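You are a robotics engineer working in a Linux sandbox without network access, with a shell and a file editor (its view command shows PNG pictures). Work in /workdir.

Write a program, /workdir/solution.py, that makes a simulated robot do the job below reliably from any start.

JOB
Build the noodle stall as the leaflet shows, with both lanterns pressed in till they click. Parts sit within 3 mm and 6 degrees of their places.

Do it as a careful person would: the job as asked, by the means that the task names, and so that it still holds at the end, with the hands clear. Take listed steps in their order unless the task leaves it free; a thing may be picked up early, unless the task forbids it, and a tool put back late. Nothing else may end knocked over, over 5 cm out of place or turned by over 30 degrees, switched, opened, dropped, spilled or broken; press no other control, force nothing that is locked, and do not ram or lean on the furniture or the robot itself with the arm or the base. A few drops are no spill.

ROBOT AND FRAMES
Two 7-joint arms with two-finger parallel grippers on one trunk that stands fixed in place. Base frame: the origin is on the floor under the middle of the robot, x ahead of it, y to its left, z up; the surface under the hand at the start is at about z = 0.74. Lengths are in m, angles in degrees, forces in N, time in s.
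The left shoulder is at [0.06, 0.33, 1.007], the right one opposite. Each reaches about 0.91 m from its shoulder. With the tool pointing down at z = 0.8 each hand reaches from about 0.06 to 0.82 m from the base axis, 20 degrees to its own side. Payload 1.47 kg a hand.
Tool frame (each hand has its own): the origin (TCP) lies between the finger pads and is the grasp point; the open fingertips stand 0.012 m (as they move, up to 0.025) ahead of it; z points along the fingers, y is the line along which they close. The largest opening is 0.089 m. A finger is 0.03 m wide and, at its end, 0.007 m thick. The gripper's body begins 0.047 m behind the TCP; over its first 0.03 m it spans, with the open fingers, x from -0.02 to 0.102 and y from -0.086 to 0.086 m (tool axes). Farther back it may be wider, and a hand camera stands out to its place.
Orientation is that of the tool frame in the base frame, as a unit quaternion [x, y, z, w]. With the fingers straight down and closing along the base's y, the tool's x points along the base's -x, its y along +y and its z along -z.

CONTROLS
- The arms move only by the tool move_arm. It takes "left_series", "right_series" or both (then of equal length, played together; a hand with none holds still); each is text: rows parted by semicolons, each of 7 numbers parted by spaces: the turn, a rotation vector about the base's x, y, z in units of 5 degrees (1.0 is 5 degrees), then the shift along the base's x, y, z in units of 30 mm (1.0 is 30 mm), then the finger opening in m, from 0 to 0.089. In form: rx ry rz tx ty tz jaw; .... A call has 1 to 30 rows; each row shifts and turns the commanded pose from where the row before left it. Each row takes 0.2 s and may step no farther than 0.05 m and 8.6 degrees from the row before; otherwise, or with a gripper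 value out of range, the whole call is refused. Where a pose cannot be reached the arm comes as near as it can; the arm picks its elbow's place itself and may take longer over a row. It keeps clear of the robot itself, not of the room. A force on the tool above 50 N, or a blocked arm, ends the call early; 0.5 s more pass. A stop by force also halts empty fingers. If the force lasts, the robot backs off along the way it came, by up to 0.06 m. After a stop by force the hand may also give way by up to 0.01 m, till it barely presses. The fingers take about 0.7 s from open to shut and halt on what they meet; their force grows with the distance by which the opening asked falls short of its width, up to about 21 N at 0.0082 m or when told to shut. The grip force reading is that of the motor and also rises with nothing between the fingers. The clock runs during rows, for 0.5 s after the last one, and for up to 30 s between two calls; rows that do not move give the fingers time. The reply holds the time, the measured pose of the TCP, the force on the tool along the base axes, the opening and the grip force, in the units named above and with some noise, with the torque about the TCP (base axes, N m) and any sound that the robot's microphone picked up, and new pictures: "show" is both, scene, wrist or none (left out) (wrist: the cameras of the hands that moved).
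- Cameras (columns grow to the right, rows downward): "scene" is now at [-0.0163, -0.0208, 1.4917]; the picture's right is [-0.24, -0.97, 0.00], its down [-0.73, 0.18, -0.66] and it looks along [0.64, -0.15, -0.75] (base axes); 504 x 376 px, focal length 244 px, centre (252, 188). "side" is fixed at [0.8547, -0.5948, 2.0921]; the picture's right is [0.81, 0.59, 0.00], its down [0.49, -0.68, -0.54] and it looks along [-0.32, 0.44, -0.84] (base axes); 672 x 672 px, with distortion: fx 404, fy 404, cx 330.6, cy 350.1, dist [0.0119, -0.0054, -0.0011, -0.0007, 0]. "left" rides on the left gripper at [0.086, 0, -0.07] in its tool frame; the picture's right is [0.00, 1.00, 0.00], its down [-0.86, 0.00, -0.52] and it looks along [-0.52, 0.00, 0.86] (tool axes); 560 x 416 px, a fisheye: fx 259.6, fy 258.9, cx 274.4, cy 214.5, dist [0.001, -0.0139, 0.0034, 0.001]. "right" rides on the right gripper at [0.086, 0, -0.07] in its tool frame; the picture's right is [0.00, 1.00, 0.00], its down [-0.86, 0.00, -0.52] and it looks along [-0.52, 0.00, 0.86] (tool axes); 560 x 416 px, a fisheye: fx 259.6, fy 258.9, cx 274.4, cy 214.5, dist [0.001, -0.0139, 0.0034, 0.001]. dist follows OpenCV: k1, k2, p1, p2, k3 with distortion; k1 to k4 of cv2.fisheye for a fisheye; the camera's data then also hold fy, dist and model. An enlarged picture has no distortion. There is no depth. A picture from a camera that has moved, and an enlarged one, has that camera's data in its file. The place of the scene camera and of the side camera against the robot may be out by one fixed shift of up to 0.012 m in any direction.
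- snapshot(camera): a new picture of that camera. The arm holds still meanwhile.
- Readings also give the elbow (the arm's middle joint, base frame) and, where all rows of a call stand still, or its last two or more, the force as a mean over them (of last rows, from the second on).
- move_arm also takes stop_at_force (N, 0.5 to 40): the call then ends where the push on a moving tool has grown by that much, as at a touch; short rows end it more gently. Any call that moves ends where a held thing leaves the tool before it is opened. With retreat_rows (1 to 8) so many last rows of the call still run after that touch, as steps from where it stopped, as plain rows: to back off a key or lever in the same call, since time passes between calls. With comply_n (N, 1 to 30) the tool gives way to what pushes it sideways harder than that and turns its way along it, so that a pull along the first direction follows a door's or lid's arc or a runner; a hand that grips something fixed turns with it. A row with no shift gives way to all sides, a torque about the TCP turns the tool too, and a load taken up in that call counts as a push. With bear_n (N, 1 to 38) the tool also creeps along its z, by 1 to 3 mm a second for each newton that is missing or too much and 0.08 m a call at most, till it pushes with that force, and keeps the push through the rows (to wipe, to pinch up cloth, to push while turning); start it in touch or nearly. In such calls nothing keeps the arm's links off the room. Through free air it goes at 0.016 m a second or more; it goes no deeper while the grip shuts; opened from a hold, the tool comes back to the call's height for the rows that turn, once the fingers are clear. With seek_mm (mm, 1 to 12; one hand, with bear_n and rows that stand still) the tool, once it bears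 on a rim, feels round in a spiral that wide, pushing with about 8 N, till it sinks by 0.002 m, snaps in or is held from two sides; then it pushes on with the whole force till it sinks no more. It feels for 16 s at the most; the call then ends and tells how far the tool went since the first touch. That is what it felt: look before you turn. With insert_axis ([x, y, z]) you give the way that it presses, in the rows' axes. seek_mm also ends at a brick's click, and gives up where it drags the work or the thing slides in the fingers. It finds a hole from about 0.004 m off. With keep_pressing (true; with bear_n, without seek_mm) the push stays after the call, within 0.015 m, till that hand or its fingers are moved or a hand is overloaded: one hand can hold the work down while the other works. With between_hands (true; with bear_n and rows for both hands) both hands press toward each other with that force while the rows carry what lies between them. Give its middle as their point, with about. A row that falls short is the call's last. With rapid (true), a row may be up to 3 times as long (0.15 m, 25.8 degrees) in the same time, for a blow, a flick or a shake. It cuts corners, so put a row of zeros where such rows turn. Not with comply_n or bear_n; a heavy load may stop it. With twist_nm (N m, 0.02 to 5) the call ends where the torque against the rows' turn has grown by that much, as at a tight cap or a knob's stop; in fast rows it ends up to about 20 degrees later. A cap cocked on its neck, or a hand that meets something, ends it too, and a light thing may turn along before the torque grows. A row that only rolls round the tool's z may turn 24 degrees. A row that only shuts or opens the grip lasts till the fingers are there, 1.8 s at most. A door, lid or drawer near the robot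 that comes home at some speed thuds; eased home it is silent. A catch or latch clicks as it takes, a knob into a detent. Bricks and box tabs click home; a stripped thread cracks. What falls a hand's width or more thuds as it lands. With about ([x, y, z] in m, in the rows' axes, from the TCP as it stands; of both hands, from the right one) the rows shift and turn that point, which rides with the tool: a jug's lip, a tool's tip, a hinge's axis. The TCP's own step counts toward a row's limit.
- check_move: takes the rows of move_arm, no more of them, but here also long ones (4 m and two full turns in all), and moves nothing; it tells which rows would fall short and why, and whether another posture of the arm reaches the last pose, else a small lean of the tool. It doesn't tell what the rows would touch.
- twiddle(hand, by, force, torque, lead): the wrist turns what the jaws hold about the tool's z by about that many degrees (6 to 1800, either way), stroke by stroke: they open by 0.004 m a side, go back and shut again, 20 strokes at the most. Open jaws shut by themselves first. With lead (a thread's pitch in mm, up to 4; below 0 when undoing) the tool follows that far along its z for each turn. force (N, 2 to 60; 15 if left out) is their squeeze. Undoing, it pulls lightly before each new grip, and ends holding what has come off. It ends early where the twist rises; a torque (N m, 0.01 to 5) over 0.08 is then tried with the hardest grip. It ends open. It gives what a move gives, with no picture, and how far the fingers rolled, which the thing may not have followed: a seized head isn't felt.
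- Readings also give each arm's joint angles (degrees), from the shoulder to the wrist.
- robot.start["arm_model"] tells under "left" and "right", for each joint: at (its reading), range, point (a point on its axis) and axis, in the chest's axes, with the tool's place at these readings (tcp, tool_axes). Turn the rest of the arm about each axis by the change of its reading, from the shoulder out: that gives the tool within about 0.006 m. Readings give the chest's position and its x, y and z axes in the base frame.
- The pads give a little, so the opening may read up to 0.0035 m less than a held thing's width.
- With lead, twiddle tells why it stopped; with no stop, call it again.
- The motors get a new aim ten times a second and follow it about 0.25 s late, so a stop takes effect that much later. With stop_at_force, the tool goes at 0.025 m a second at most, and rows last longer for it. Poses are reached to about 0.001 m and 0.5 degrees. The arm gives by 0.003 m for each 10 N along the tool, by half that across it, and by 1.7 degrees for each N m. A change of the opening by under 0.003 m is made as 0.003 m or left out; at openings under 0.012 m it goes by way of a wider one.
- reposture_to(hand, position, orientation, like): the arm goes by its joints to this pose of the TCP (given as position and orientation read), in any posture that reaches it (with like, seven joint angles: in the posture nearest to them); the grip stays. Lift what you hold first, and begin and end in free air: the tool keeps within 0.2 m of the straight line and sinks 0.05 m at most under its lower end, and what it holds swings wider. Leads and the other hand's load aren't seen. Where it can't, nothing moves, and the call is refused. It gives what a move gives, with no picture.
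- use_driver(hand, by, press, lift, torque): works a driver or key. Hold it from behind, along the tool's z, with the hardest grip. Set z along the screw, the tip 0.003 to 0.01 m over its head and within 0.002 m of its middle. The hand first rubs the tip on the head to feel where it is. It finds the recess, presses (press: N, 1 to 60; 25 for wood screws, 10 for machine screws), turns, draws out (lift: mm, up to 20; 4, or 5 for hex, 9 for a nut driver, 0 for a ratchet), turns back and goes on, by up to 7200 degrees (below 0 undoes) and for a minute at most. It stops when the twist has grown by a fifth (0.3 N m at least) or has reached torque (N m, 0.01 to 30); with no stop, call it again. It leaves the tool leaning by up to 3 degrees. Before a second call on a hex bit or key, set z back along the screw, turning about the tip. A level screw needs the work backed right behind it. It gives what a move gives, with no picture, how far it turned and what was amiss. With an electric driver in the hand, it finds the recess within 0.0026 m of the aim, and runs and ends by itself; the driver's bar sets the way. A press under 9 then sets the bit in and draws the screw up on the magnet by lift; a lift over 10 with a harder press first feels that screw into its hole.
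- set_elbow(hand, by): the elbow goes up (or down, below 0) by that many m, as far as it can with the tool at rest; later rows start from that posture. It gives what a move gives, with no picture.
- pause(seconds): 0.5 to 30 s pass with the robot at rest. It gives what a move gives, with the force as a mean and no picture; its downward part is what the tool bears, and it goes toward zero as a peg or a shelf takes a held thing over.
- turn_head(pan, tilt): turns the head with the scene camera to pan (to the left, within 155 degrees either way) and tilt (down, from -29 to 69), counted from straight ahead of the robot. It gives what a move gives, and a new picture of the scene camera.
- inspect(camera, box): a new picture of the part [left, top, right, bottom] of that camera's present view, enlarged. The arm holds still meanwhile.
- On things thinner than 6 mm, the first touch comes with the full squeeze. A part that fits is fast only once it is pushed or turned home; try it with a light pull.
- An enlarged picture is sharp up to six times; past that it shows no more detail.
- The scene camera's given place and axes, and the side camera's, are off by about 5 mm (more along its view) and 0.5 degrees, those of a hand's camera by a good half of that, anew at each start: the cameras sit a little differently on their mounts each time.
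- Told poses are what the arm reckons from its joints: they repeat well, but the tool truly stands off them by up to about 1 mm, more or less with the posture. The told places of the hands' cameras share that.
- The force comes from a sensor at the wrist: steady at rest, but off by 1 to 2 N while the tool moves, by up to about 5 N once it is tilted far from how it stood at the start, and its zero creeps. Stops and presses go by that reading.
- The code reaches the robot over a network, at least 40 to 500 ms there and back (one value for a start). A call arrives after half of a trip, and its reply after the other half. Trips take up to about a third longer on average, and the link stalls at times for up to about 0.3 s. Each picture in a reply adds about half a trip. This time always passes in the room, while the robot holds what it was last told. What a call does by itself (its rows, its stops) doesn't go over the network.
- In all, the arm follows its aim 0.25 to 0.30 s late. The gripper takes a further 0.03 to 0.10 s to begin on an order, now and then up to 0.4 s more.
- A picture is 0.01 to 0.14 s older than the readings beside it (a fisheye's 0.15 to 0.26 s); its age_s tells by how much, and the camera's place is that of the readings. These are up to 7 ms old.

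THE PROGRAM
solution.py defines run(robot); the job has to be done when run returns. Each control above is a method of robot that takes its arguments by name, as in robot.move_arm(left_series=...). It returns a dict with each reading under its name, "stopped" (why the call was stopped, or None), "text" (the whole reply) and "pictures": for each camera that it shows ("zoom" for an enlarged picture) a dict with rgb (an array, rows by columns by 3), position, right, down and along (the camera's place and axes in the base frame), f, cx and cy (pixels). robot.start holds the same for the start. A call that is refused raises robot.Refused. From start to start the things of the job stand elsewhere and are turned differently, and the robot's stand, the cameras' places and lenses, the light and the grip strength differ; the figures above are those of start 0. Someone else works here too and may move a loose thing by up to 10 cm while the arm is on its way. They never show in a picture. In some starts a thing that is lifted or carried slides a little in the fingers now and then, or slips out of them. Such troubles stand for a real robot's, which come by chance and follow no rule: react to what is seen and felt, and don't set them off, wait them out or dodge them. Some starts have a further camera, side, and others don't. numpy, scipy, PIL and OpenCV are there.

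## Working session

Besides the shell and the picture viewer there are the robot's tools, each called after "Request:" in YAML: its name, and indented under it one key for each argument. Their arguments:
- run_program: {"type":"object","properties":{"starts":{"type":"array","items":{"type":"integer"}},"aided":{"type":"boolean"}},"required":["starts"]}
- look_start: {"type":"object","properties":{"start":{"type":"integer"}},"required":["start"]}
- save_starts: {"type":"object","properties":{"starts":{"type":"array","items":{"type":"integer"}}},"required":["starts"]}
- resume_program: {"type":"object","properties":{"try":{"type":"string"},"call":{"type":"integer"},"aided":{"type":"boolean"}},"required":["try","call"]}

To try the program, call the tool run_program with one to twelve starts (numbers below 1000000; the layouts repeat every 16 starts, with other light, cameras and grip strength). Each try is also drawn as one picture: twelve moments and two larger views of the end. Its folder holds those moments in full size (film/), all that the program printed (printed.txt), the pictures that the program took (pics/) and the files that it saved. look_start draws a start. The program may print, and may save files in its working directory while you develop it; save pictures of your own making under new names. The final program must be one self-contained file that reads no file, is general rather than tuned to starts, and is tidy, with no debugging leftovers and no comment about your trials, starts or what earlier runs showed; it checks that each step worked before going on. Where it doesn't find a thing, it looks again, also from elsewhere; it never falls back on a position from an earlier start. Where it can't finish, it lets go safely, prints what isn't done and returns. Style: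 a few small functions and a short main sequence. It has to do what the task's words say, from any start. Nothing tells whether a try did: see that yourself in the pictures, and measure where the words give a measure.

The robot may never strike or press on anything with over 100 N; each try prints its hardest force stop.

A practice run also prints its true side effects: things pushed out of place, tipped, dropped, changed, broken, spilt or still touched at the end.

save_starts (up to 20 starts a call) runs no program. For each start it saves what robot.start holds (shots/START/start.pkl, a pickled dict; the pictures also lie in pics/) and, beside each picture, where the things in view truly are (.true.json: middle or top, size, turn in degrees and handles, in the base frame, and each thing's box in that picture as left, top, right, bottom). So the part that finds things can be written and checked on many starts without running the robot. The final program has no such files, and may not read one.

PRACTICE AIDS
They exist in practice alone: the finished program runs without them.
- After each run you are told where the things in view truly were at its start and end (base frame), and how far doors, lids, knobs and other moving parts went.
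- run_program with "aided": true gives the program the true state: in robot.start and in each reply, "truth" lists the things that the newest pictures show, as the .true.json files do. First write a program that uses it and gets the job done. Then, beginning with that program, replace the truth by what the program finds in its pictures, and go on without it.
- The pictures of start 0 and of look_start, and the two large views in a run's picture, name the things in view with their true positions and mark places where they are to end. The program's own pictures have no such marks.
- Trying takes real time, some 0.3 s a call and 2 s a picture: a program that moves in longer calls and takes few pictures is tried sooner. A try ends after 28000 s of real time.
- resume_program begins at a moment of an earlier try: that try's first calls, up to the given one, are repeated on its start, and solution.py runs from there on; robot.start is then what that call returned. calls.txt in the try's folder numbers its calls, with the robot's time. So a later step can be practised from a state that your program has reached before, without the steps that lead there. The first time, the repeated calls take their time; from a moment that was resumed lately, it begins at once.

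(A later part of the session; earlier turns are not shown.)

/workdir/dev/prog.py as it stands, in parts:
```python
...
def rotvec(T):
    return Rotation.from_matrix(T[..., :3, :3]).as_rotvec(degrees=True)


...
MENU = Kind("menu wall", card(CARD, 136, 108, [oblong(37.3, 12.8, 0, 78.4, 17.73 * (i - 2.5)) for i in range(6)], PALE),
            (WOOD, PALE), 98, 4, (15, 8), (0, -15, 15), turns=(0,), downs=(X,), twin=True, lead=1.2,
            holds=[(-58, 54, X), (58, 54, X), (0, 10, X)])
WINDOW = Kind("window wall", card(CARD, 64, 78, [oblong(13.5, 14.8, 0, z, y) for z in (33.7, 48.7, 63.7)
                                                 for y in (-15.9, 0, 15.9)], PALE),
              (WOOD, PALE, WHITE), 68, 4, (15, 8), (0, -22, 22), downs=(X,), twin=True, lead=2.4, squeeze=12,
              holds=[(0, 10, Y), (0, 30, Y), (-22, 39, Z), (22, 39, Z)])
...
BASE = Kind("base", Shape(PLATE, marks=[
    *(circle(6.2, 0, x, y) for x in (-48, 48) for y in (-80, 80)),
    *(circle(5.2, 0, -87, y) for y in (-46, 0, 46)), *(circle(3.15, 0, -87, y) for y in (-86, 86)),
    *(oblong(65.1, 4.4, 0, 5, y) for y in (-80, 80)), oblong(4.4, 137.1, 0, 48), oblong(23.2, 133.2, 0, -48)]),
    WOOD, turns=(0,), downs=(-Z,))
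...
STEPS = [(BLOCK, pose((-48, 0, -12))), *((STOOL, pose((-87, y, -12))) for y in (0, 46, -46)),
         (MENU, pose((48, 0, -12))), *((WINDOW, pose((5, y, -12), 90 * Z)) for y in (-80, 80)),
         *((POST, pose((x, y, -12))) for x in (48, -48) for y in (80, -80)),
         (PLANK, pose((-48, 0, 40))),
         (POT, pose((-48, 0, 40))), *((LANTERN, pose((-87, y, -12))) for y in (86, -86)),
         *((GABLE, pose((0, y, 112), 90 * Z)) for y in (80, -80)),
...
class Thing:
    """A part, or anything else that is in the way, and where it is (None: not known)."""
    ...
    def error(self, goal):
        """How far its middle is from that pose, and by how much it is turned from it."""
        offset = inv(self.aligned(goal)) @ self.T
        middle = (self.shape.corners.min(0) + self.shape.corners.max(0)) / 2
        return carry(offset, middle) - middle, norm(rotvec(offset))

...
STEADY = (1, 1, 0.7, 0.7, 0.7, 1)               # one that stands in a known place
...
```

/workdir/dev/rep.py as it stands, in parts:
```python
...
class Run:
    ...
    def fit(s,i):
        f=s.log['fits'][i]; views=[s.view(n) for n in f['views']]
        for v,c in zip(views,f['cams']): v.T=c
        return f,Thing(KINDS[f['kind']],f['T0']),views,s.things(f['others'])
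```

Request:
run_program:
  starts: [104,105,106,107,108,109,110,111,112,113,114,115]

```text
start 104: the program ran to its end; ended at 1441 s after 856 calls; force stops 0; side effects: none; picture: runs/053_start104/film.png
truly, at the start (base frame, m): stall post middle [0.68, -0.272, 0.817], turned -90.0 degrees; stall post middle [0.68, -0.332, 0.817], turned -90.0 degrees; stall post middle [0.68, -0.392, 0.817], turned -90.0 degrees; stall post middle [0.68, -0.452, 0.817], turned -90.0 degrees; peg stool middle [0.698, -0.237, 0.77], turned 154.0 degrees; peg stool middle [0.808, -0.376, 0.761], turned -135.0 degrees; peg stool middle [0.534, -0.479, 0.77], turned -4.0 degrees; menu wall middle [0.51, 0.193, 0.803], turned -90.0 degrees; window wall middle [0.462, 0.243, 0.788], turned -90.0 degrees; window wall middle [0.462, 0.143, 0.788], turned -90.0 degrees; counter block middle [0.474, -0.102, 0.775], turned -90.0 degrees; counter plank middle [0.415, -0.102, 0.762], turned -90.0 degrees; noodle pot middle [0.414, -0.324, 0.764], turned -139.0 degrees; gable beam middle [0.565, -0.332, 0.774], turned 0.0 degrees; gable beam middle [0.495, -0.263, 0.774], turned 4.0 degrees; shop curtain middle [0.462, -0.377, 0.77], turned -90.0 degrees
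truly, at the end (base frame, m): stall post middle [0.577, -0.027, 0.823], turned -59.0 degrees; stall post middle [0.673, -0.027, 0.823], turned -59.0 degrees; stall post middle [0.578, -0.187, 0.823], turned -77.0 degrees; stall post middle [0.674, -0.187, 0.823], turned -58.0 degrees; peg stool middle [0.538, -0.061, 0.776], turned -149.0 degrees; peg stool middle [0.538, -0.153, 0.776], turned 74.0 degrees; peg stool middle [0.538, -0.107, 0.776], turned 37.0 degrees; menu wall middle [0.673, -0.106, 0.809], turned -90.0 degrees; window wall middle [0.63, -0.027, 0.794], turned -180.0 degrees; window wall middle [0.63, -0.187, 0.794], turned -180.0 degrees; counter block middle [0.577, -0.106, 0.781], turned -90.0 degrees; counter plank middle [0.578, -0.106, 0.81], turned -90.0 degrees; noodle pot middle [0.578, -0.106, 0.822], turned -127.0 degrees; gable beam middle [0.625, -0.026, 0.904], turned 90.0 degrees; gable beam middle [0.626, -0.187, 0.904], turned 90.0 degrees; shop curtain middle [0.566, -0.107, 0.876], turned -89.0 degrees
The stall is built.

start 105: the program ran to its end; ended at 1477 s after 984 calls; force stops 0; side effects: none; picture: runs/053_start105/film.png
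truly, at the start (base frame, m): stall post middle [0.63, -0.272, 0.817], turned -90.0 degrees; stall post middle [0.63, -0.332, 0.817], turned -90.0 degrees; stall post middle [0.63, -0.392, 0.817], turned -90.0 degrees; stall post middle [0.63, -0.452, 0.817], turned -90.0 degrees; peg stool middle [0.786, -0.409, 0.761], turned -74.0 degrees; peg stool middle [0.73, -0.346, 0.761], turned 179.0 degrees; peg stool middle [0.565, -0.467, 0.77], turned 93.0 degrees; menu wall middle [0.46, 0.193, 0.803], turned -90.0 degrees; window wall middle [0.412, 0.243, 0.788], turned -90.0 degrees; window wall middle [0.412, 0.143, 0.788], turned -90.0 degrees; counter block middle [0.421, -0.072, 0.775], turned 95.0 degrees; counter plank middle [0.365, -0.102, 0.762], turned -90.0 degrees; noodle pot middle [0.354, -0.424, 0.764], turned 105.0 degrees; gable beam middle [0.515, -0.332, 0.774], turned 0.0 degrees; gable beam middle [0.476, -0.356, 0.774], turned -6.0 degrees; shop curtain middle [0.412, -0.377, 0.77], turned -90.0 degrees
truly, at the end (base frame, m): stall post middle [0.527, -0.027, 0.823], turned -59.0 degrees; stall post middle [0.623, -0.028, 0.823], turned -60.0 degrees; stall post middle [0.525, -0.187, 0.823], turned -60.0 degrees; stall post middle [0.621, -0.188, 0.823], turned -58.0 degrees; peg stool middle [0.487, -0.153, 0.776], turned 162.0 degrees; peg stool middle [0.488, -0.061, 0.776], turned 135.0 degrees; peg stool middle [0.487, -0.107, 0.776], turned -135.0 degrees; menu wall middle [0.622, -0.108, 0.809], turned -91.0 degrees; window wall middle [0.58, -0.028, 0.794], turned 179.0 degrees; window wall middle [0.578, -0.19, 0.794], turned 179.0 degrees; counter block middle [0.526, -0.108, 0.781], turned 89.0 degrees; counter plank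 middle [0.526, -0.107, 0.81], turned -91.0 degrees; noodle pot middle [0.527, -0.107, 0.822], turned 167.0 degrees; gable beam middle [0.574, -0.187, 0.904], turned 89.0 degrees; gable beam middle [0.575, -0.027, 0.904], turned 89.0 degrees; shop curtain middle [0.515, -0.107, 0.876], turned -91.0 degrees
The stall is built.

start 106: the program ran to its end; ended at 1956 s after 985 calls; force stops 0; side effects: none; picture: runs/053_start106/film.png
truly, at the start (base frame, m): stall post middle [0.53, -0.372, 0.817], turned -90.0 degrees; stall post middle [0.53, -0.432, 0.817], turned -90.0 degrees; stall post middle [0.53, -0.492, 0.817], turned -90.0 degrees; stall post middle [0.53, -0.552, 0.817], turned -90.0 degrees; peg stool middle [0.643, -0.445, 0.761], turned 157.0 degrees; peg stool middle [0.562, -0.393, 0.77], turned 3.0 degrees; peg stool middle [0.416, -0.504, 0.77], turned -5.0 degrees; menu wall middle [0.36, 0.093, 0.803], turned -90.0 degrees; window wall middle [0.312, 0.143, 0.788], turned -90.0 degrees; window wall middle [0.312, 0.043, 0.788], turned -90.0 degrees; counter block middle [0.324, -0.202, 0.775], turned -90.0 degrees; counter plank middle [0.265, -0.202, 0.762], turned -90.0 degrees; noodle pot middle [0.269, -0.444, 0.764], turned -59.0 degrees; gable beam middle [0.425, -0.399, 0.774], turned 154.0 degrees; gable beam middle [0.351, -0.455, 0.774], turned 169.0 degrees; shop curtain middle [0.312, -0.477, 0.77], turned -90.0 degrees
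truly, at the end (base frame, m): stall post middle [0.521, -0.127, 0.823], turned -60.0 degrees; stall post middle [0.425, -0.127, 0.823], turned -42.0 degrees; stall post middle [0.426, -0.288, 0.823], turned -56.0 degrees; stall post middle [0.522, -0.287, 0.823], turned -58.0 degrees; peg stool middle [0.387, -0.162, 0.776], turned -93.0 degrees; peg stool middle [0.386, -0.254, 0.776], turned 24.0 degrees; peg stool middle [0.387, -0.208, 0.776], turned 39.0 degrees; menu wall middle [0.521, -0.208, 0.809], turned -90.0 degrees; window wall middle [0.479, -0.287, 0.794], turned 180.0 degrees; window wall middle [0.478, -0.128, 0.794], turned -180.0 degrees; counter block middle [0.425, -0.207, 0.781], turned -90.0 degrees; counter plank middle [0.426, -0.208, 0.81], turned -90.0 degrees; noodle pot middle [0.426, -0.208, 0.822], turned 71.0 degrees; gable beam middle [0.474, -0.127, 0.904], turned -90.0 degrees; gable beam middle [0.474, -0.287, 0.904], turned -90.0 degrees; shop curtain middle [0.415, -0.208, 0.876], turned -90.0 degrees
The stall is built.

start 107: the program ran to its end; ended at 1544 s after 906 calls; force stops 0; side effects: none; picture: runs/053_start107/film.png
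truly, at the start (base frame, m): stall post middle [0.63, -0.372, 0.817], turned -90.0 degrees; stall post middle [0.63, -0.432, 0.817], turned -90.0 degrees; stall post middle [0.63, -0.492, 0.817], turned -90.0 degrees; stall post middle [0.63, -0.552, 0.817], turned -90.0 degrees; peg stool middle [0.591, -0.348, 0.77], turned -115.0 degrees; peg stool middle [0.676, -0.38, 0.761], turned -78.0 degrees; peg stool middle [0.523, -0.546, 0.77], turned 140.0 degrees; menu wall middle [0.46, 0.093, 0.803], turned -90.0 degrees; window wall middle [0.412, 0.143, 0.788], turned -90.0 degrees; window wall middle [0.412, 0.043, 0.788], turned -90.0 degrees; counter block middle [0.424, -0.202, 0.775], turned -90.0 degrees; counter plank middle [0.365, -0.202, 0.762], turned -90.0 degrees; noodle pot middle [0.371, -0.443, 0.764], turned -106.0 degrees; gable beam middle [0.515, -0.432, 0.774], turned 0.0 degrees; gable beam middle [0.465, -0.432, 0.774], turned 0.0 degrees; shop curtain middle [0.412, -0.477, 0.77], turned -90.0 degrees
truly, at the end (base frame, m): stall post middle [0.527, -0.127, 0.823], turned -60.0 degrees; stall post middle [0.623, -0.127, 0.823], turned -59.0 degrees; stall post middle [0.527, -0.287, 0.823], turned -74.0 degrees; stall post middle [0.623, -0.287, 0.823], turned -62.0 degrees; peg stool middle [0.488, -0.161, 0.776], turned 87.0 degrees; peg stool middle [0.488, -0.253, 0.776], turned -141.0 degrees; peg stool middle [0.487, -0.207, 0.776], turned -90.0 degrees; menu wall middle [0.623, -0.207, 0.809], turned -90.0 degrees; window wall middle [0.579, -0.288, 0.794], turned 180.0 degrees; window wall middle [0.58, -0.127, 0.794], turned 180.0 degrees; counter block middle [0.527, -0.207, 0.781], turned -90.0 degrees; counter plank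 middle [0.528, -0.206, 0.81], turned -90.0 degrees; noodle pot middle [0.528, -0.206, 0.822], turned -30.0 degrees; gable beam middle [0.575, -0.126, 0.904], turned 90.0 degrees; gable beam middle [0.575, -0.287, 0.904], turned 90.0 degrees; shop curtain middle [0.516, -0.207, 0.876], turned -90.0 degrees
The stall is built.

start 108: the program ran to its end; ended at 1933 s after 899 calls; force stops 0; side effects: none; picture: runs/053_start108/film.png
truly, at the start (base frame, m): stall post middle [0.63, -0.322, 0.817], turned -90.0 degrees; stall post middle [0.63, -0.382, 0.817], turned -90.0 degrees; stall post middle [0.63, -0.442, 0.817], turned -90.0 degrees; stall post middle [0.63, -0.502, 0.817], turned -90.0 degrees; peg stool middle [0.663, -0.343, 0.77], turned -86.0 degrees; peg stool middle [0.581, -0.342, 0.77], turned 70.0 degrees; peg stool middle [0.443, -0.547, 0.77], turned -152.0 degrees; menu wall middle [0.46, 0.143, 0.803], turned -90.0 degrees; window wall middle [0.412, 0.193, 0.788], turned -90.0 degrees; window wall middle [0.412, 0.093, 0.788], turned -90.0 degrees; counter block middle [0.417, -0.183, 0.775], turned 93.0 degrees; counter plank middle [0.365, -0.152, 0.762], turned -90.0 degrees; noodle pot middle [0.312, -0.287, 0.751], turned 87.0 degrees; gable beam middle [0.515, -0.382, 0.774], turned 0.0 degrees; gable beam middle [0.465, -0.382, 0.774], turned 0.0 degrees; shop curtain middle [0.412, -0.427, 0.77], turned -90.0 degrees
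truly, at the end (base frame, m): stall post middle [0.527, -0.076, 0.823], turned -61.0 degrees; stall post middle [0.623, -0.077, 0.823], turned -60.0 degrees; stall post middle [0.527, -0.237, 0.823], turned -60.0 degrees; stall post middle [0.623, -0.237, 0.823], turned -60.0 degrees; peg stool middle [0.488, -0.203, 0.776], turned 68.0 degrees; peg stool middle [0.488, -0.111, 0.776], turned -18.0 degrees; peg stool middle [0.488, -0.156, 0.776], turned -94.0 degrees; menu wall middle [0.623, -0.157, 0.809], turned -90.0 degrees; window wall middle [0.58, -0.237, 0.794], turned -180.0 degrees; window wall middle [0.58, -0.077, 0.794], turned -180.0 degrees; counter block middle [0.528, -0.157, 0.781], turned 90.0 degrees; counter plank middle [0.528, -0.156, 0.81], turned -90.0 degrees; noodle pot middle [0.529, -0.156, 0.822], turned 101.0 degrees; gable beam middle [0.576, -0.076, 0.904], turned 90.0 degrees; gable beam middle [0.576, -0.236, 0.904], turned 90.0 degrees; shop curtain middle [0.517, -0.156, 0.876], turned -90.0 degrees
The stall is built.

start 109: the program ran to its end; ended at 1487 s after 897 calls; force stops 0; side effects: none; picture: runs/053_start109/film.png
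truly, at the start (base frame, m): stall post middle [0.68, -0.322, 0.817], turned -90.0 degrees; stall post middle [0.68, -0.382, 0.817], turned -90.0 degrees; stall post middle [0.68, -0.442, 0.817], turned -90.0 degrees; stall post middle [0.68, -0.502, 0.817], turned -90.0 degrees; peg stool middle [0.62, -0.322, 0.77], turned -90.0 degrees; peg stool middle [0.845, -0.473, 0.761], turned -86.0 degrees; peg stool middle [0.489, -0.573, 0.77], turned -162.0 degrees; menu wall middle [0.51, 0.143, 0.803], turned -90.0 degrees; window wall middle [0.462, 0.193, 0.788], turned -90.0 degrees; window wall middle [0.462, 0.093, 0.788], turned -90.0 degrees; counter block middle [0.594, -0.282, 0.775], turned -179.0 degrees; counter plank middle [0.415, -0.152, 0.762], turned -90.0 degrees; noodle pot middle [0.429, -0.365, 0.764], turned -146.0 degrees; gable beam middle [0.565, -0.382, 0.774], turned 0.0 degrees; gable beam middle [0.417, -0.517, 0.774], turned 4.0 degrees; shop curtain middle [0.462, -0.427, 0.77], turned -90.0 degrees
truly, at the end (base frame, m): stall post middle [0.577, -0.077, 0.823], turned -57.0 degrees; stall post middle [0.674, -0.237, 0.823], turned -75.0 degrees; stall post middle [0.673, -0.077, 0.823], turned -60.0 degrees; stall post middle [0.578, -0.237, 0.823], turned -60.0 degrees; peg stool middle [0.538, -0.111, 0.776], turned -162.0 degrees; peg stool middle [0.538, -0.203, 0.776], turned 149.0 degrees; peg stool middle [0.538, -0.157, 0.776], turned -129.0 degrees; menu wall middle [0.673, -0.157, 0.809], turned -90.0 degrees; window wall middle [0.63, -0.077, 0.794], turned -180.0 degrees; window wall middle [0.63, -0.237, 0.794], turned -180.0 degrees; counter block middle [0.577, -0.157, 0.781], turned -90.0 degrees; counter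 plank middle [0.577, -0.157, 0.81], turned -90.0 degrees; noodle pot middle [0.578, -0.156, 0.822], turned -71.0 degrees; gable beam middle [0.626, -0.076, 0.904], turned 90.0 degrees; gable beam middle [0.626, -0.237, 0.904], turned 90.0 degrees; shop curtain middle [0.567, -0.157, 0.876], turned -90.0 degrees
The stall is built.

start 110: the program ran to its end; ended at 1664 s after 957 calls; force stops 0; side effects: none; picture: runs/053_start110/film.png
truly, at the start (base frame, m): stall post middle [0.58, -0.272, 0.817], turned -90.0 degrees; stall post middle [0.58, -0.332, 0.817], turned -90.0 degrees; stall post middle [0.58, -0.392, 0.817], turned -90.0 degrees; stall post middle [0.58, -0.452, 0.817], turned -90.0 degrees; peg stool middle [0.696, -0.373, 0.761], turned 110.0 degrees; peg stool middle [0.516, -0.287, 0.77], turned 10.0 degrees; peg stool middle [0.418, -0.469, 0.77], turned 64.0 degrees; menu wall middle [0.41, 0.193, 0.803], turned -90.0 degrees; window wall middle [0.362, 0.243, 0.788], turned -90.0 degrees; window wall middle [0.362, 0.143, 0.788], turned -90.0 degrees; counter block middle [0.348, 0.062, 0.775], turned -171.0 degrees; counter plank middle [0.315, -0.102, 0.762], turned -90.0 degrees; noodle pot middle [0.294, -0.253, 0.764], turned -58.0 degrees; gable beam middle [0.309, -0.358, 0.774], turned 170.0 degrees; gable beam middle [0.417, -0.316, 0.774], turned 166.0 degrees; shop curtain middle [0.362, -0.377, 0.77], turned -90.0 degrees
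truly, at the end (base frame, m): stall post middle [0.477, -0.027, 0.823], turned -56.0 degrees; stall post middle [0.573, -0.027, 0.823], turned -57.0 degrees; stall post middle [0.477, -0.187, 0.823], turned -58.0 degrees; stall post middle [0.573, -0.187, 0.823], turned -60.0 degrees; peg stool middle [0.438, -0.153, 0.776], turned 171.0 degrees; peg stool middle [0.438, -0.061, 0.776], turned 10.0 degrees; peg stool middle [0.438, -0.107, 0.776], turned 111.0 degrees; menu wall middle [0.57, -0.107, 0.809], turned -90.0 degrees; window wall middle [0.53, -0.187, 0.794], turned 180.0 degrees; window wall middle [0.53, -0.027, 0.794], turned 180.0 degrees; counter block middle [0.477, -0.108, 0.781], turned 90.0 degrees; counter plank middle [0.478, -0.107, 0.81], turned -90.0 degrees; noodle pot middle [0.478, -0.106, 0.822], turned -33.0 degrees; gable beam middle [0.525, -0.188, 0.904], turned -90.0 degrees; gable beam middle [0.525, -0.027, 0.904], turned -90.0 degrees; shop curtain middle [0.466, -0.107, 0.876], turned -90.0 degrees
Trying again: the window wall slipped out of the fingers.
Trying again: the lantern slipped out of the fingers.
Trying again: the gable beam slipped out of the fingers.
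The stall is built.

start 111: the program ran to its end; ended at 1666 s after 914 calls; force stops 0; side effects: none; picture: runs/053_start111/film.png
truly, at the start (base frame, m): stall post middle [0.68, -0.222, 0.817], turned -90.0 degrees; stall post middle [0.68, -0.282, 0.817], turned -90.0 degrees; stall post middle [0.68, -0.342, 0.817], turned -90.0 degrees; stall post middle [0.68, -0.402, 0.817], turned -90.0 degrees; peg stool middle [0.745, -0.338, 0.761], turned -36.0 degrees; peg stool middle [0.639, -0.276, 0.77], turned 153.0 degrees; peg stool middle [0.434, -0.338, 0.77], turned 0.0 degrees; menu wall middle [0.51, 0.243, 0.803], turned -90.0 degrees; window wall middle [0.462, 0.293, 0.788], turned -90.0 degrees; window wall middle [0.462, 0.193, 0.788], turned -90.0 degrees; counter block middle [0.474, -0.052, 0.775], turned -90.0 degrees; counter plank middle [0.415, -0.052, 0.762], turned -90.0 degrees; noodle pot middle [0.435, 0.107, 0.764], turned 122.0 degrees; gable beam middle [0.565, -0.282, 0.774], turned 0.0 degrees; gable beam middle [0.515, -0.282, 0.774], turned 0.0 degrees; shop curtain middle [0.462, -0.327, 0.77], turned -90.0 degrees
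truly, at the end (base frame, m): stall post middle [0.577, 0.023, 0.823], turned -60.0 degrees; stall post middle [0.673, 0.023, 0.823], turned -76.0 degrees; stall post middle [0.577, -0.137, 0.823], turned -60.0 degrees; stall post middle [0.673, -0.137, 0.823], turned -61.0 degrees; peg stool middle [0.538, -0.011, 0.776], turned 51.0 degrees; peg stool middle [0.538, -0.103, 0.776], turned 168.0 degrees; peg stool middle [0.538, -0.057, 0.776], turned 23.0 degrees; menu wall middle [0.673, -0.058, 0.809], turned -90.0 degrees; window wall middle [0.63, 0.022, 0.794], turned 180.0 degrees; window wall middle [0.63, -0.137, 0.794], turned 180.0 degrees; counter block middle [0.578, -0.057, 0.781], turned -90.0 degrees; counter plank middle [0.577, -0.057, 0.81], turned -90.0 degrees; noodle pot middle [0.578, -0.057, 0.822], turned 113.0 degrees; gable beam middle [0.626, 0.024, 0.904], turned 90.0 degrees; gable beam middle [0.626, -0.137, 0.904], turned 90.0 degrees; shop curtain middle [0.566, -0.057, 0.876], turned -90.0 degrees
The stall is built.

start 112: the program ran to its end; ended at 1700 s after 1117 calls; force stops 0; side effects: none; picture: runs/053_start112/film.png
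truly, at the start (base frame, m): stall post middle [0.73, -0.322, 0.817], turned -90.0 degrees; stall post middle [0.73, -0.382, 0.817], turned -90.0 degrees; stall post middle [0.73, -0.442, 0.817], turned -90.0 degrees; stall post middle [0.73, -0.502, 0.817], turned -90.0 degrees; peg stool middle [0.672, -0.404, 0.77], turned -91.0 degrees; peg stool middle [0.778, -0.344, 0.761], turned -42.0 degrees; peg stool middle [0.553, -0.587, 0.761], turned -111.0 degrees; menu wall middle [0.56, 0.143, 0.803], turned -90.0 degrees; window wall middle [0.512, 0.193, 0.788], turned -90.0 degrees; window wall middle [0.512, 0.093, 0.788], turned -90.0 degrees; counter block middle [0.541, -0.13, 0.775], turned 89.0 degrees; counter plank middle [0.465, -0.152, 0.762], turned -90.0 degrees; noodle pot middle [0.417, -0.136, 0.755], turned 30.0 degrees; gable beam middle [0.596, -0.364, 0.774], turned 151.0 degrees; gable beam middle [0.448, -0.363, 0.774], turned -26.0 degrees; shop curtain middle [0.512, -0.427, 0.77], turned -90.0 degrees
truly, at the end (base frame, m): stall post middle [0.629, -0.24, 0.823], turned -56.0 degrees; stall post middle [0.726, -0.081, 0.823], turned -79.0 degrees; stall post middle [0.725, -0.241, 0.823], turned -43.0 degrees; stall post middle [0.63, -0.08, 0.823], turned -44.0 degrees; peg stool middle [0.59, -0.114, 0.776], turned -112.0 degrees; peg stool middle [0.59, -0.206, 0.776], turned -163.0 degrees; peg stool middle [0.59, -0.16, 0.776], turned -58.0 degrees; menu wall middle [0.725, -0.161, 0.809], turned -90.0 degrees; window wall middle [0.682, -0.081, 0.794], turned 180.0 degrees; window wall middle [0.682, -0.242, 0.794], turned 180.0 degrees; counter block middle [0.629, -0.16, 0.781], turned 90.0 degrees; counter plank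 middle [0.63, -0.16, 0.81], turned -90.0 degrees; noodle pot middle [0.63, -0.161, 0.822], turned -34.0 degrees; gable beam middle [0.678, -0.08, 0.904], turned 90.0 degrees; gable beam middle [0.677, -0.24, 0.904], turned -90.0 degrees; shop curtain middle [0.618, -0.161, 0.876], turned -90.0 degrees
The stall is built.

start 113: the program ran to its end; ended at 1617 s after 965 calls; force stops 0; side effects: none; picture: runs/053_start113/film.png
truly, at the start (base frame, m): stall post middle [0.63, -0.222, 0.817], turned -90.0 degrees; stall post middle [0.63, -0.282, 0.817], turned -90.0 degrees; stall post middle [0.63, -0.342, 0.817], turned -90.0 degrees; stall post middle [0.63, -0.402, 0.817], turned -90.0 degrees; peg stool middle [0.826, -0.313, 0.761], turned -141.0 degrees; peg stool middle [0.672, -0.193, 0.761], turned -130.0 degrees; peg stool middle [0.457, -0.401, 0.77], turned -97.0 degrees; menu wall middle [0.46, 0.243, 0.803], turned -90.0 degrees; window wall middle [0.412, 0.293, 0.788], turned -90.0 degrees; window wall middle [0.412, 0.193, 0.788], turned -90.0 degrees; counter block middle [0.407, -0.11, 0.775], turned -89.0 degrees; counter plank middle [0.365, -0.052, 0.762], turned -90.0 degrees; noodle pot middle [0.337, -0.343, 0.764], turned -61.0 degrees; gable beam middle [0.503, -0.274, 0.774], turned -175.0 degrees; gable beam middle [0.465, -0.282, 0.774], turned 0.0 degrees; shop curtain middle [0.412, -0.327, 0.77], turned -90.0 degrees
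truly, at the end (base frame, m): stall post middle [0.527, 0.024, 0.823], turned -56.0 degrees; stall post middle [0.623, 0.023, 0.823], turned -58.0 degrees; stall post middle [0.527, -0.137, 0.823], turned -59.0 degrees; stall post middle [0.623, -0.137, 0.823], turned -60.0 degrees; peg stool middle [0.488, -0.103, 0.776], turned 54.0 degrees; peg stool middle [0.488, -0.01, 0.776], turned -66.0 degrees; peg stool middle [0.488, -0.056, 0.776], turned -54.0 degrees; menu wall middle [0.623, -0.056, 0.809], turned -90.0 degrees; window wall middle [0.58, 0.024, 0.794], turned -180.0 degrees; window wall middle [0.58, -0.136, 0.794], turned -180.0 degrees; counter block middle [0.527, -0.056, 0.781], turned -90.0 degrees; counter plank middle [0.528, -0.056, 0.81], turned -90.0 degrees; noodle pot middle [0.528, -0.055, 0.822], turned 12.0 degrees; gable beam middle [0.575, 0.024, 0.904], turned -90.0 degrees; gable beam middle [0.576, -0.137, 0.904], turned 90.0 degrees; shop curtain middle [0.515, -0.056, 0.876], turned -90.0 degrees
The stall is built.

start 114: the program ran to its end; ended at 1999 s after 961 calls; force stops 0; side effects: none; picture: runs/053_start114/film.png
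truly, at the start (base frame, m): stall post middle [0.68, -0.172, 0.817], turned -90.0 degrees; stall post middle [0.68, -0.232, 0.817], turned -90.0 degrees; stall post middle [0.68, -0.292, 0.817], turned -90.0 degrees; stall post middle [0.68, -0.352, 0.817], turned -90.0 degrees; peg stool middle [0.736, -0.25, 0.749], turned 74.0 degrees; peg stool middle [0.807, -0.282, 0.761], turned -1.0 degrees; peg stool middle [0.652, -0.402, 0.77], turned 108.0 degrees; menu wall middle [0.51, 0.293, 0.803], turned -90.0 degrees; window wall middle [0.462, 0.343, 0.788], turned -90.0 degrees; window wall middle [0.462, 0.243, 0.788], turned -90.0 degrees; counter block middle [0.52, 0.123, 0.775], turned -175.0 degrees; counter plank middle [0.415, -0.002, 0.762], turned -90.0 degrees; noodle pot middle [0.422, -0.208, 0.764], turned 81.0 degrees; gable beam middle [0.565, -0.232, 0.774], turned 0.0 degrees; gable beam middle [0.515, -0.194, 0.774], turned 16.0 degrees; shop curtain middle [0.462, -0.277, 0.77], turned -90.0 degrees
truly, at the end (base frame, m): stall post middle [0.577, 0.073, 0.823], turned -59.0 degrees; stall post middle [0.673, -0.087, 0.823], turned -77.0 degrees; stall post middle [0.577, -0.087, 0.823], turned -67.0 degrees; stall post middle [0.673, 0.073, 0.823], turned -72.0 degrees; peg stool middle [0.538, -0.053, 0.776], turned 108.0 degrees; peg stool middle [0.538, 0.039, 0.776], turned -18.0 degrees; peg stool middle [0.538, -0.007, 0.776], turned 79.0 degrees; menu wall middle [0.676, -0.007, 0.809], turned -90.0 degrees; window wall middle [0.63, 0.073, 0.794], turned 180.0 degrees; window wall middle [0.63, -0.087, 0.794], turned -180.0 degrees; counter block middle [0.577, -0.007, 0.781], turned 90.0 degrees; counter plank middle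 [0.578, -0.006, 0.81], turned -90.0 degrees; noodle pot middle [0.578, -0.006, 0.822], turned 108.0 degrees; gable beam middle [0.626, -0.087, 0.904], turned 90.0 degrees; gable beam middle [0.626, 0.074, 0.904], turned 90.0 degrees; shop curtain middle [0.567, -0.006, 0.876], turned -90.0 degrees
Trying again: the post slipped out of the fingers.
Trying again: the roof slipped out of the fingers.
The stall is built.

start 115: the program ran to its end; ended at 1517 s after 930 calls; force stops 0; side effects: none; picture: runs/053_start115/film.png
truly, at the start (base frame, m): stall post middle [0.58, -0.222, 0.817], turned -90.0 degrees; stall post middle [0.58, -0.282, 0.817], turned -90.0 degrees; stall post middle [0.58, -0.342, 0.817], turned -90.0 degrees; stall post middle [0.58, -0.402, 0.817], turned -90.0 degrees; peg stool middle [0.521, -0.301, 0.77], turned -50.0 degrees; peg stool middle [0.633, -0.327, 0.761], turned 75.0 degrees; peg stool middle [0.413, -0.498, 0.749], turned 172.0 degrees; menu wall middle [0.41, 0.243, 0.803], turned -90.0 degrees; window wall middle [0.362, 0.293, 0.788], turned -90.0 degrees; window wall middle [0.362, 0.193, 0.788], turned -90.0 degrees; counter block middle [0.374, -0.052, 0.775], turned -90.0 degrees; counter plank middle [0.315, -0.052, 0.762], turned -90.0 degrees; noodle pot middle [0.299, -0.392, 0.764], turned -163.0 degrees; gable beam middle [0.465, -0.282, 0.774], turned 0.0 degrees; gable beam middle [0.32, -0.277, 0.774], turned -5.0 degrees; shop curtain middle [0.362, -0.327, 0.77], turned -90.0 degrees
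truly, at the end (base frame, m): stall post middle [0.477, 0.023, 0.823], turned -57.0 degrees; stall post middle [0.573, 0.023, 0.823], turned -57.0 degrees; stall post middle [0.477, -0.137, 0.823], turned -59.0 degrees; stall post middle [0.573, -0.137, 0.823], turned -59.0 degrees; peg stool middle [0.438, -0.057, 0.776], turned -39.0 degrees; peg stool middle [0.438, -0.011, 0.776], turned -158.0 degrees; peg stool middle [0.438, -0.103, 0.776], turned -93.0 degrees; menu wall middle [0.573, -0.057, 0.809], turned -90.0 degrees; window wall middle [0.53, 0.024, 0.794], turned 180.0 degrees; window wall middle [0.529, -0.137, 0.794], turned 180.0 degrees; counter block middle [0.477, -0.057, 0.781], turned -90.0 degrees; counter plank middle [0.477, -0.056, 0.81], turned -90.0 degrees; noodle pot middle [0.478, -0.056, 0.822], turned -71.0 degrees; gable beam middle [0.525, 0.023, 0.904], turned 90.0 degrees; gable beam middle [0.525, -0.138, 0.904], turned 90.0 degrees; shop curtain middle [0.466, -0.059, 0.876], turned -90.0 degrees
The stall is built.
```

```bash
cd /workdir/runs; grep -H "DONE menu\|DONE window" 053_*/debug.txt | cut -c5-130; for r in 110 114; do grep -v "stops so far\|REFUSED" 053_start$r/debug.txt | cut -c1-150 | awk '/STEP menu/{f=1} /STEP window/{f=0} f'; done
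```

```text
start104/debug.txt:[466|252]   DONE menu wall foot [ 0.5  -0.2   0.33] rot [-0.44 -0.2   0.05]
start104/debug.txt:[534|298]   DONE window wall foot [-1.61  0.09  0.46] rot [0.1  1.77 0.19]
start104/debug.txt:[619|351]   DONE window wall foot [-1.13  0.51  0.57] rot [1.54 0.88 0.22]
start105/debug.txt:[450|276]   DONE menu wall foot [-0.04  0.86  0.32] rot [ 0.14 -0.28  0.33]
start105/debug.txt:[590|381]   DONE window wall foot [0.04 0.07 0.39] rot [ 1.43 -0.14  1.08]
start105/debug.txt:[666|431]   DONE window wall foot [-2.15 -0.01  1.19] rot [-0.3   2.8   0.52]
start106/debug.txt:[625|303]   DONE menu wall foot [-0.61  0.41  0.06] rot [0.71 0.51 0.44]
start106/debug.txt:[733|362]   DONE window wall foot [-0.64  0.45  0.24] rot [ 0.19  1.37 -0.15]
start106/debug.txt:[821|409]   DONE window wall foot [-1.03  0.25  0.18] rot [ 0.3   0.89 -0.17]
start107/debug.txt:[537|289]   DONE menu wall foot [ 0.7  -0.04  0.22] rot [-0.19 -0.32  0.04]
start107/debug.txt:[602|331]   DONE window wall foot [-1.46 -0.02  0.55] rot [1.27 1.27 0.42]
start107/debug.txt:[681|387]   DONE window wall foot [-0.06 -0.14  0.24] rot [ 0.12  0.35 -0.29]
start108/debug.txt:[610|261]   DONE menu wall foot [-0.31 -0.11  0.3 ] rot [0.11 0.22 0.08]
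start108/debug.txt:[682|300]   DONE window wall foot [-0.52  0.19  0.13] rot [-0.03  0.58  0.26]
start108/debug.txt:[756|342]   DONE window wall foot [-2.08  0.45  0.67] rot [ 0.63  2.84 -0.36]
start109/debug.txt:[491|261]   DONE menu wall foot [-0.07 -0.15  0.46] rot [-0.07 -0.02  0.08]
start109/debug.txt:[553|305]   DONE window wall foot [-1.1   0.13  0.22] rot [0.07 1.17 0.06]
start109/debug.txt:[619|349]   DONE window wall foot [-0.67 -0.32  0.31] rot [-0.29  0.84  0.03]
start110/debug.txt:[450|262]   DONE menu wall foot [0.13 0.19 0.7 ] rot [ 0.1  -0.26  0.36]
start110/debug.txt:[503|301]   DONE window wall foot [-0.35 -0.04  0.04] rot [-1.07  0.41  0.07]
start110/debug.txt:[801|409]   DONE window wall foot [ 0.92 -0.37  0.23] rot [-0.08 -0.32 -0.13]
start111/debug.txt:[571|293]   DONE menu wall foot [ 0.03 -0.53  0.43] rot [-0.07 -0.26 -0.42]
start111/debug.txt:[658|340]   DONE window wall foot [-1.47  0.43  0.16] rot [ 0.63  1.24 -0.32]
start111/debug.txt:[757|391]   DONE window wall foot [-0.75  0.39 -0.1 ] rot [2.   1.43 0.71]
start112/debug.txt:[578|342]   DONE menu wall foot [ 0.36 -0.01  0.54] rot [ 0.37 -0.21  0.1 ]
start112/debug.txt:[638|389]   DONE window wall foot [-2.11  0.48  0.66] rot [0.44 1.68 0.03]
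start112/debug.txt:[698|434]   DONE window wall foot [-0.78  0.09  0.3 ] rot [ 0.32  0.49 -0.07]
start113/debug.txt:[467|267]   DONE menu wall foot [ 0.9  -0.31  0.35] rot [-0.43 -0.51 -0.05]
start113/debug.txt:[522|307]   DONE window wall foot [-0.24 -0.18  0.12] rot [-0.42  0.02 -0.1 ]
start113/debug.txt:[604|366]   DONE window wall foot [-1.05 -0.44  0.45] rot [-0.31  1.02  0.03]
start114/debug.txt:[656|297]   DONE menu wall foot [ 0.06 -0.01  0.42] rot [0.13 1.66 0.1 ]
start114/debug.txt:[738|343]   DONE window wall foot [-0.87  0.16 -0.24] rot [0.03 0.54 0.2 ]
start114/debug.txt:[812|383]   DONE window wall foot [-0.56  0.27 -0.01] rot [ 0.26  0.44 -0.01]
start115/debug.txt:[517|295]   DONE menu wall foot [-0.83  0.54 -0.07] rot [ 0.2  -0.37 -0.68]
start115/debug.txt:[577|340]   DONE window wall foot [-0.25  0.01  0.1 ] rot [ 0.03  0.11 -0.04]
start115/debug.txt:[634|382]   DONE window wall foot [-0.59  0.05  0.17] rot [-1.38  0.76 -0.35]
[400|222] STEP menu wall [ 48.   0. -12.] tilt 0.0 yaw -0.0
[407|225]   fit#80 menu wall [81] 0.76 moved [-0.3  0.2 -0.5] [-0.  -0.1  0.1]
[416|230]     shut right 3.9 [-115.1  300.5   88.7] tilt 0.7 yaw 89.8 roll -21 f [-0.2 -0.3  0.3]
[424|233]       joints right [  0.  22.  27. 102. -12.  58. -58.]
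[424|237]   fit#85 menu wall [82, 83, 84, 85] 0.89 moved [0.2 0.2 1.8] [-0.3  0.3  0.5]
[424|237]   sight foot [ 0.06 -1.2  40.82] rot [-0.27 -0.07  0.1 ] | seat 
[429|239]     lower 22.9 F6: went 22.8 hit False f [-0.2 -0.3  0.1] [47.8 -0.8  5.1] tilt 1.2 yaw -0.4
[436|244]     lower 21.2 F6: went 3.6 hit True f [-0.2 -0.2  0.6] [48.9  0.8  1.6] tilt 0.9 yaw 0.3
[441|248]       relax from f [-1.4 -2.1  6.8] went [-1.2 -0.4  0.3] [-0.24  0.08  0.08]
[441|248]     press (7,) went [ -1.62  -0.91 -12.  ] f [0.4 0.2 0.8] [ 46.8   0.  -10.4] tilt 0.8 yaw 0.3
[441|252]   sight foot [-0.27 -0.25  1.4 ] rot [-0.72 -0.35  0.15] | seat 
[450|262]   fit#95 menu wall [90, 91, 92, 93] 0.93 moved [ 0.6 -1.  -0.7] [0.8 0.1 0.2]
[450|262]   DONE menu wall foot [0.13 0.19 0.7 ] rot [ 0.1  -0.26  0.36]
[579|257] STEP menu wall [ 48.  -0. -12.] tilt 0.0 yaw -0.0
[597|261]   fit#115 menu wall [87] 0.83 moved [0.9 0.9 0.2] [ 0.1  0.1 -0.2]
[606|265]     shut left 3.8 [-114.   303.9   89.3] tilt 20.1 yaw 90.0 roll -70 f [-0.1  0.7  0.2]
[616|268]       joints left [  3.  47.  32.  69.  -6.  59. 118.]
[616|272]   sight foot [-0.67 -1.69 37.68] rot [-0.05 -0.44 -0.04] | seat 
[624|274]     lower 20.6 F6: went 20.5 hit False f [-0.2  0.5 -0.1] [47.2 -1.5  5.4] tilt 1.3 yaw 0.0
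[635|279]     lower 20.6 F6: went 14.6 hit True f [0.3 0.9 0.6] [ 48.2  -0.3 -10. ] tilt 1.2 yaw -0.1
[642|283]       relax from f [ 0.2 -1.2  6.3] went [-0.   0.3 -0.1] [ 0.09 -0.07  0.09]
[642|283]     press (7,) went [-0.  -0.9 -1.2] f [0.1 0.5 1.1] [ 48.    0.2 -11.3] tilt 0.5 yaw 0.0
[642|287]   sight foot [-0.15  0.1   0.4 ] rot [-0.39  0.32  0.12] | seat 
[656|297]   fit#130 menu wall [96, 97, 98, 99] 0.86 moved [ 2.5 -1.  -0. ] [ 0.5  1.3 -0. ]
[656|297]   DONE menu wall foot [ 0.06 -0.01  0.42] rot [0.13 1.66 0.1 ]
```

```bash
cd /workdir/dev; cat > lean.py <<'EOF'
# lean.py RUN...: the cards' lean as later pictures show it
from rep import *
for name in sys.argv[1:]:
    r=Run(name); F=r.log['fits']; print(name)
    for i,f in enumerate(F):
        if f['kind']!='base' and len(f['views'])>1 and tuple(f['spread'])==STEADY and F[i-1]['kind']=='base' and (i+1==len(F) or F[i+1]['views']!=f['views']) and f['kind'] in ('menu wall','window wall','post','counter plank','gable beam','curtain','sign'):
            f,t,views,others=r.fit(i); t.T=f['T']; B=[o for o in others if o.kind is BASE][0].T; out=[]
            for o in others+[t]:
                if o.kind in (MENU,WINDOW) and norm((inv(B)@o.T)[:2,3])<100:
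                    G=min((B@p for k,p in STEPS if k is o.kind),key=lambda g:norm((g-o.T)[:3,3])); s=Thing(o.kind,G); rest=[x for x in others+[t] if x is not o]
                    for _ in range(2): sup=fit(s,views,rest,(1.5,.5,.3,.3,2,.3),G)
                    out.append(f"{o.kind.name[0]} {s.error(G)[0][0]:5.1f} {rotvec(inv(G)@s.T)[1]:5.1f} ({sup:.2f})")
            print(f"  {f['kind']:14}",' | '.join(out))
EOF
python3 lean.py 053_start110 053_start114 053_start105
```

```text
053_start110
  menu wall      m  -0.2  -0.1 (0.92)
  window wall    m  -2.0  -2.6 (0.95) | w   0.7   1.1 (0.74)
  window wall    m  -2.2  -2.8 (0.94) | w  -2.1   4.1 (0.67) | w  -0.3   0.0 (0.74)
  post           m  -2.3  -3.0 (0.87) | w  -0.9   1.9 (0.62) | w  -2.5   5.6 (0.67)
  post           m  -2.5  -3.0 (0.94) | w  -1.9   2.2 (0.66) | w  -1.3   2.2 (0.67)
  post           m  -2.3  -2.9 (0.93) | w  -1.4   1.9 (0.68) | w  -2.6   4.3 (0.74)
  post           m  -2.1  -3.1 (0.95) | w  -1.4   0.1 (0.64) | w  -1.7   2.2 (0.74)
  counter plank  m  -2.1  -3.1 (0.97) | w  -0.7   1.0 (0.71) | w  -3.4   6.0 (0.71)
  gable beam     m  -2.4  -2.9 (0.92) | w   0.2  -0.8 (0.42) | w  -2.9   3.4 (0.64)
  gable beam     m  -2.4  -3.0 (0.93) | w  -1.6   2.2 (0.56) | w  -2.9   1.9 (0.57)
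  curtain        m  -2.3  -3.4 (0.94) | w  -1.5   1.4 (0.74) | w  -0.3   0.7 (0.73)
  sign           m  -1.6  -0.2 (0.71) | w   0.3  -0.7 (0.60) | w  -0.2  -0.0 (0.78)
053_start114
  menu wall      m   1.5   2.1 (0.86)
  window wall    m   2.0   2.3 (0.83) | w   0.1  -0.0 (0.84)
  window wall    m   2.1   2.4 (0.94) | w   0.4  -0.4 (0.68) | w   0.1  -0.3 (0.69)
  post           m   2.3   2.8 (0.90) | w   0.6   0.1 (0.80) | w  -2.0   2.9 (0.59)
  post           m   2.4   2.6 (0.91) | w  -2.1   3.3 (0.65) | w  -0.1  -0.7 (0.69)
  post           m   2.5   2.4 (0.92) | w  -2.7   5.8 (0.63) | w  -0.8   1.7 (0.67)
  post           m   2.6   2.4 (0.92) | w  -0.9   2.5 (0.67) | w   0.0  -1.0 (0.74)
  counter plank  m   2.5   2.4 (0.96) | w  -3.4   6.6 (0.67) | w  -1.1   1.7 (0.70)
  gable beam     m   2.8   1.8 (0.89) | w  -1.9   2.6 (0.64) | w  -0.2  -0.9 (0.66)
  gable beam     m   2.3   2.6 (0.94) | w  -0.2  -0.2 (0.75) | w  -2.3   2.3 (0.61)
  curtain        m   2.6   2.3 (0.95) | w  -2.8   0.7 (0.76) | w  -0.5  -0.6 (0.64)
  sign           m   2.7   2.4 (0.92) | w  -3.7   3.6 (0.62) | w   0.1  -0.6 (0.67)
053_start105
  menu wall      m  -0.3  -0.3 (0.87)
  window wall    m   0.1  -0.1 (0.94) | w  -1.7  -2.0 (0.69)
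  window wall    m   0.1  -0.2 (0.86) | w  -1.4  -2.6 (0.71) | w   0.3   0.2 (0.77)
  post           m  -0.3   0.1 (0.95) | w  -2.5   0.8 (0.60) | w  -1.2   0.1 (0.64)
  post           m  -0.0  -0.1 (0.91) | w  -3.1   0.1 (0.64) | w   0.2  -0.2 (0.68)
  post           m   0.2  -0.3 (0.92) | w  -2.5  -0.8 (0.70) | w  -2.0   2.6 (0.60)
  post           m   0.1  -0.3 (0.90) | w  -2.9  -0.2 (0.65) | w   0.3  -0.4 (0.79)
  counter plank  m   0.3  -0.5 (0.97) | w  -2.0  -0.6 (0.69) | w  -3.0   3.4 (0.54)
  gable beam     m   0.1  -0.0 (0.95) | w  -3.7   1.5 (0.64) | w  -0.7  -0.1 (0.63)
  gable beam     m   0.1  -0.1 (0.97) | w  -2.7  -0.8 (0.72) | w  -2.3   2.1 (0.61)
  curtain        m   0.2  -0.4 (0.92) | w   0.3  -0.0 (0.72) | w  -2.6   2.1 (0.53)
  sign           m   0.5   0.3 (0.96) | w  -0.8   0.2 (0.71) | w  -0.3  -0.7 (0.56)
```

```bash
cd /workdir/dev; diff -r ../src src_ctx14 && echo same; cat build.py; wc -l ../src/*
```

```text
same
import sys,glob
s=''.join(open(f).read() for f in sorted(glob.glob('/workdir/src/*.py')))
open('/workdir/dev/prog.py','w').write(s)
for extra in sys.argv[1:]: s+='\n\n'+open(f'/workdir/dev/{extra}.py').read()
open('/workdir/solution.py','w').write(s)
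compile(s,'solution.py','exec'); print(len(s.splitlines()),'lines')

import runpy; runpy.run_path('/workdir/solution.py')
  188 ../src/a_geometry.py
  181 ../src/b_kit.py
  297 ../src/c_vision.py
  265 ../src/d_arm.py
  327 ../src/e_plan.py
  261 ../src/f_bench.py
  353 ../src/g_job.py
 1872 total
```

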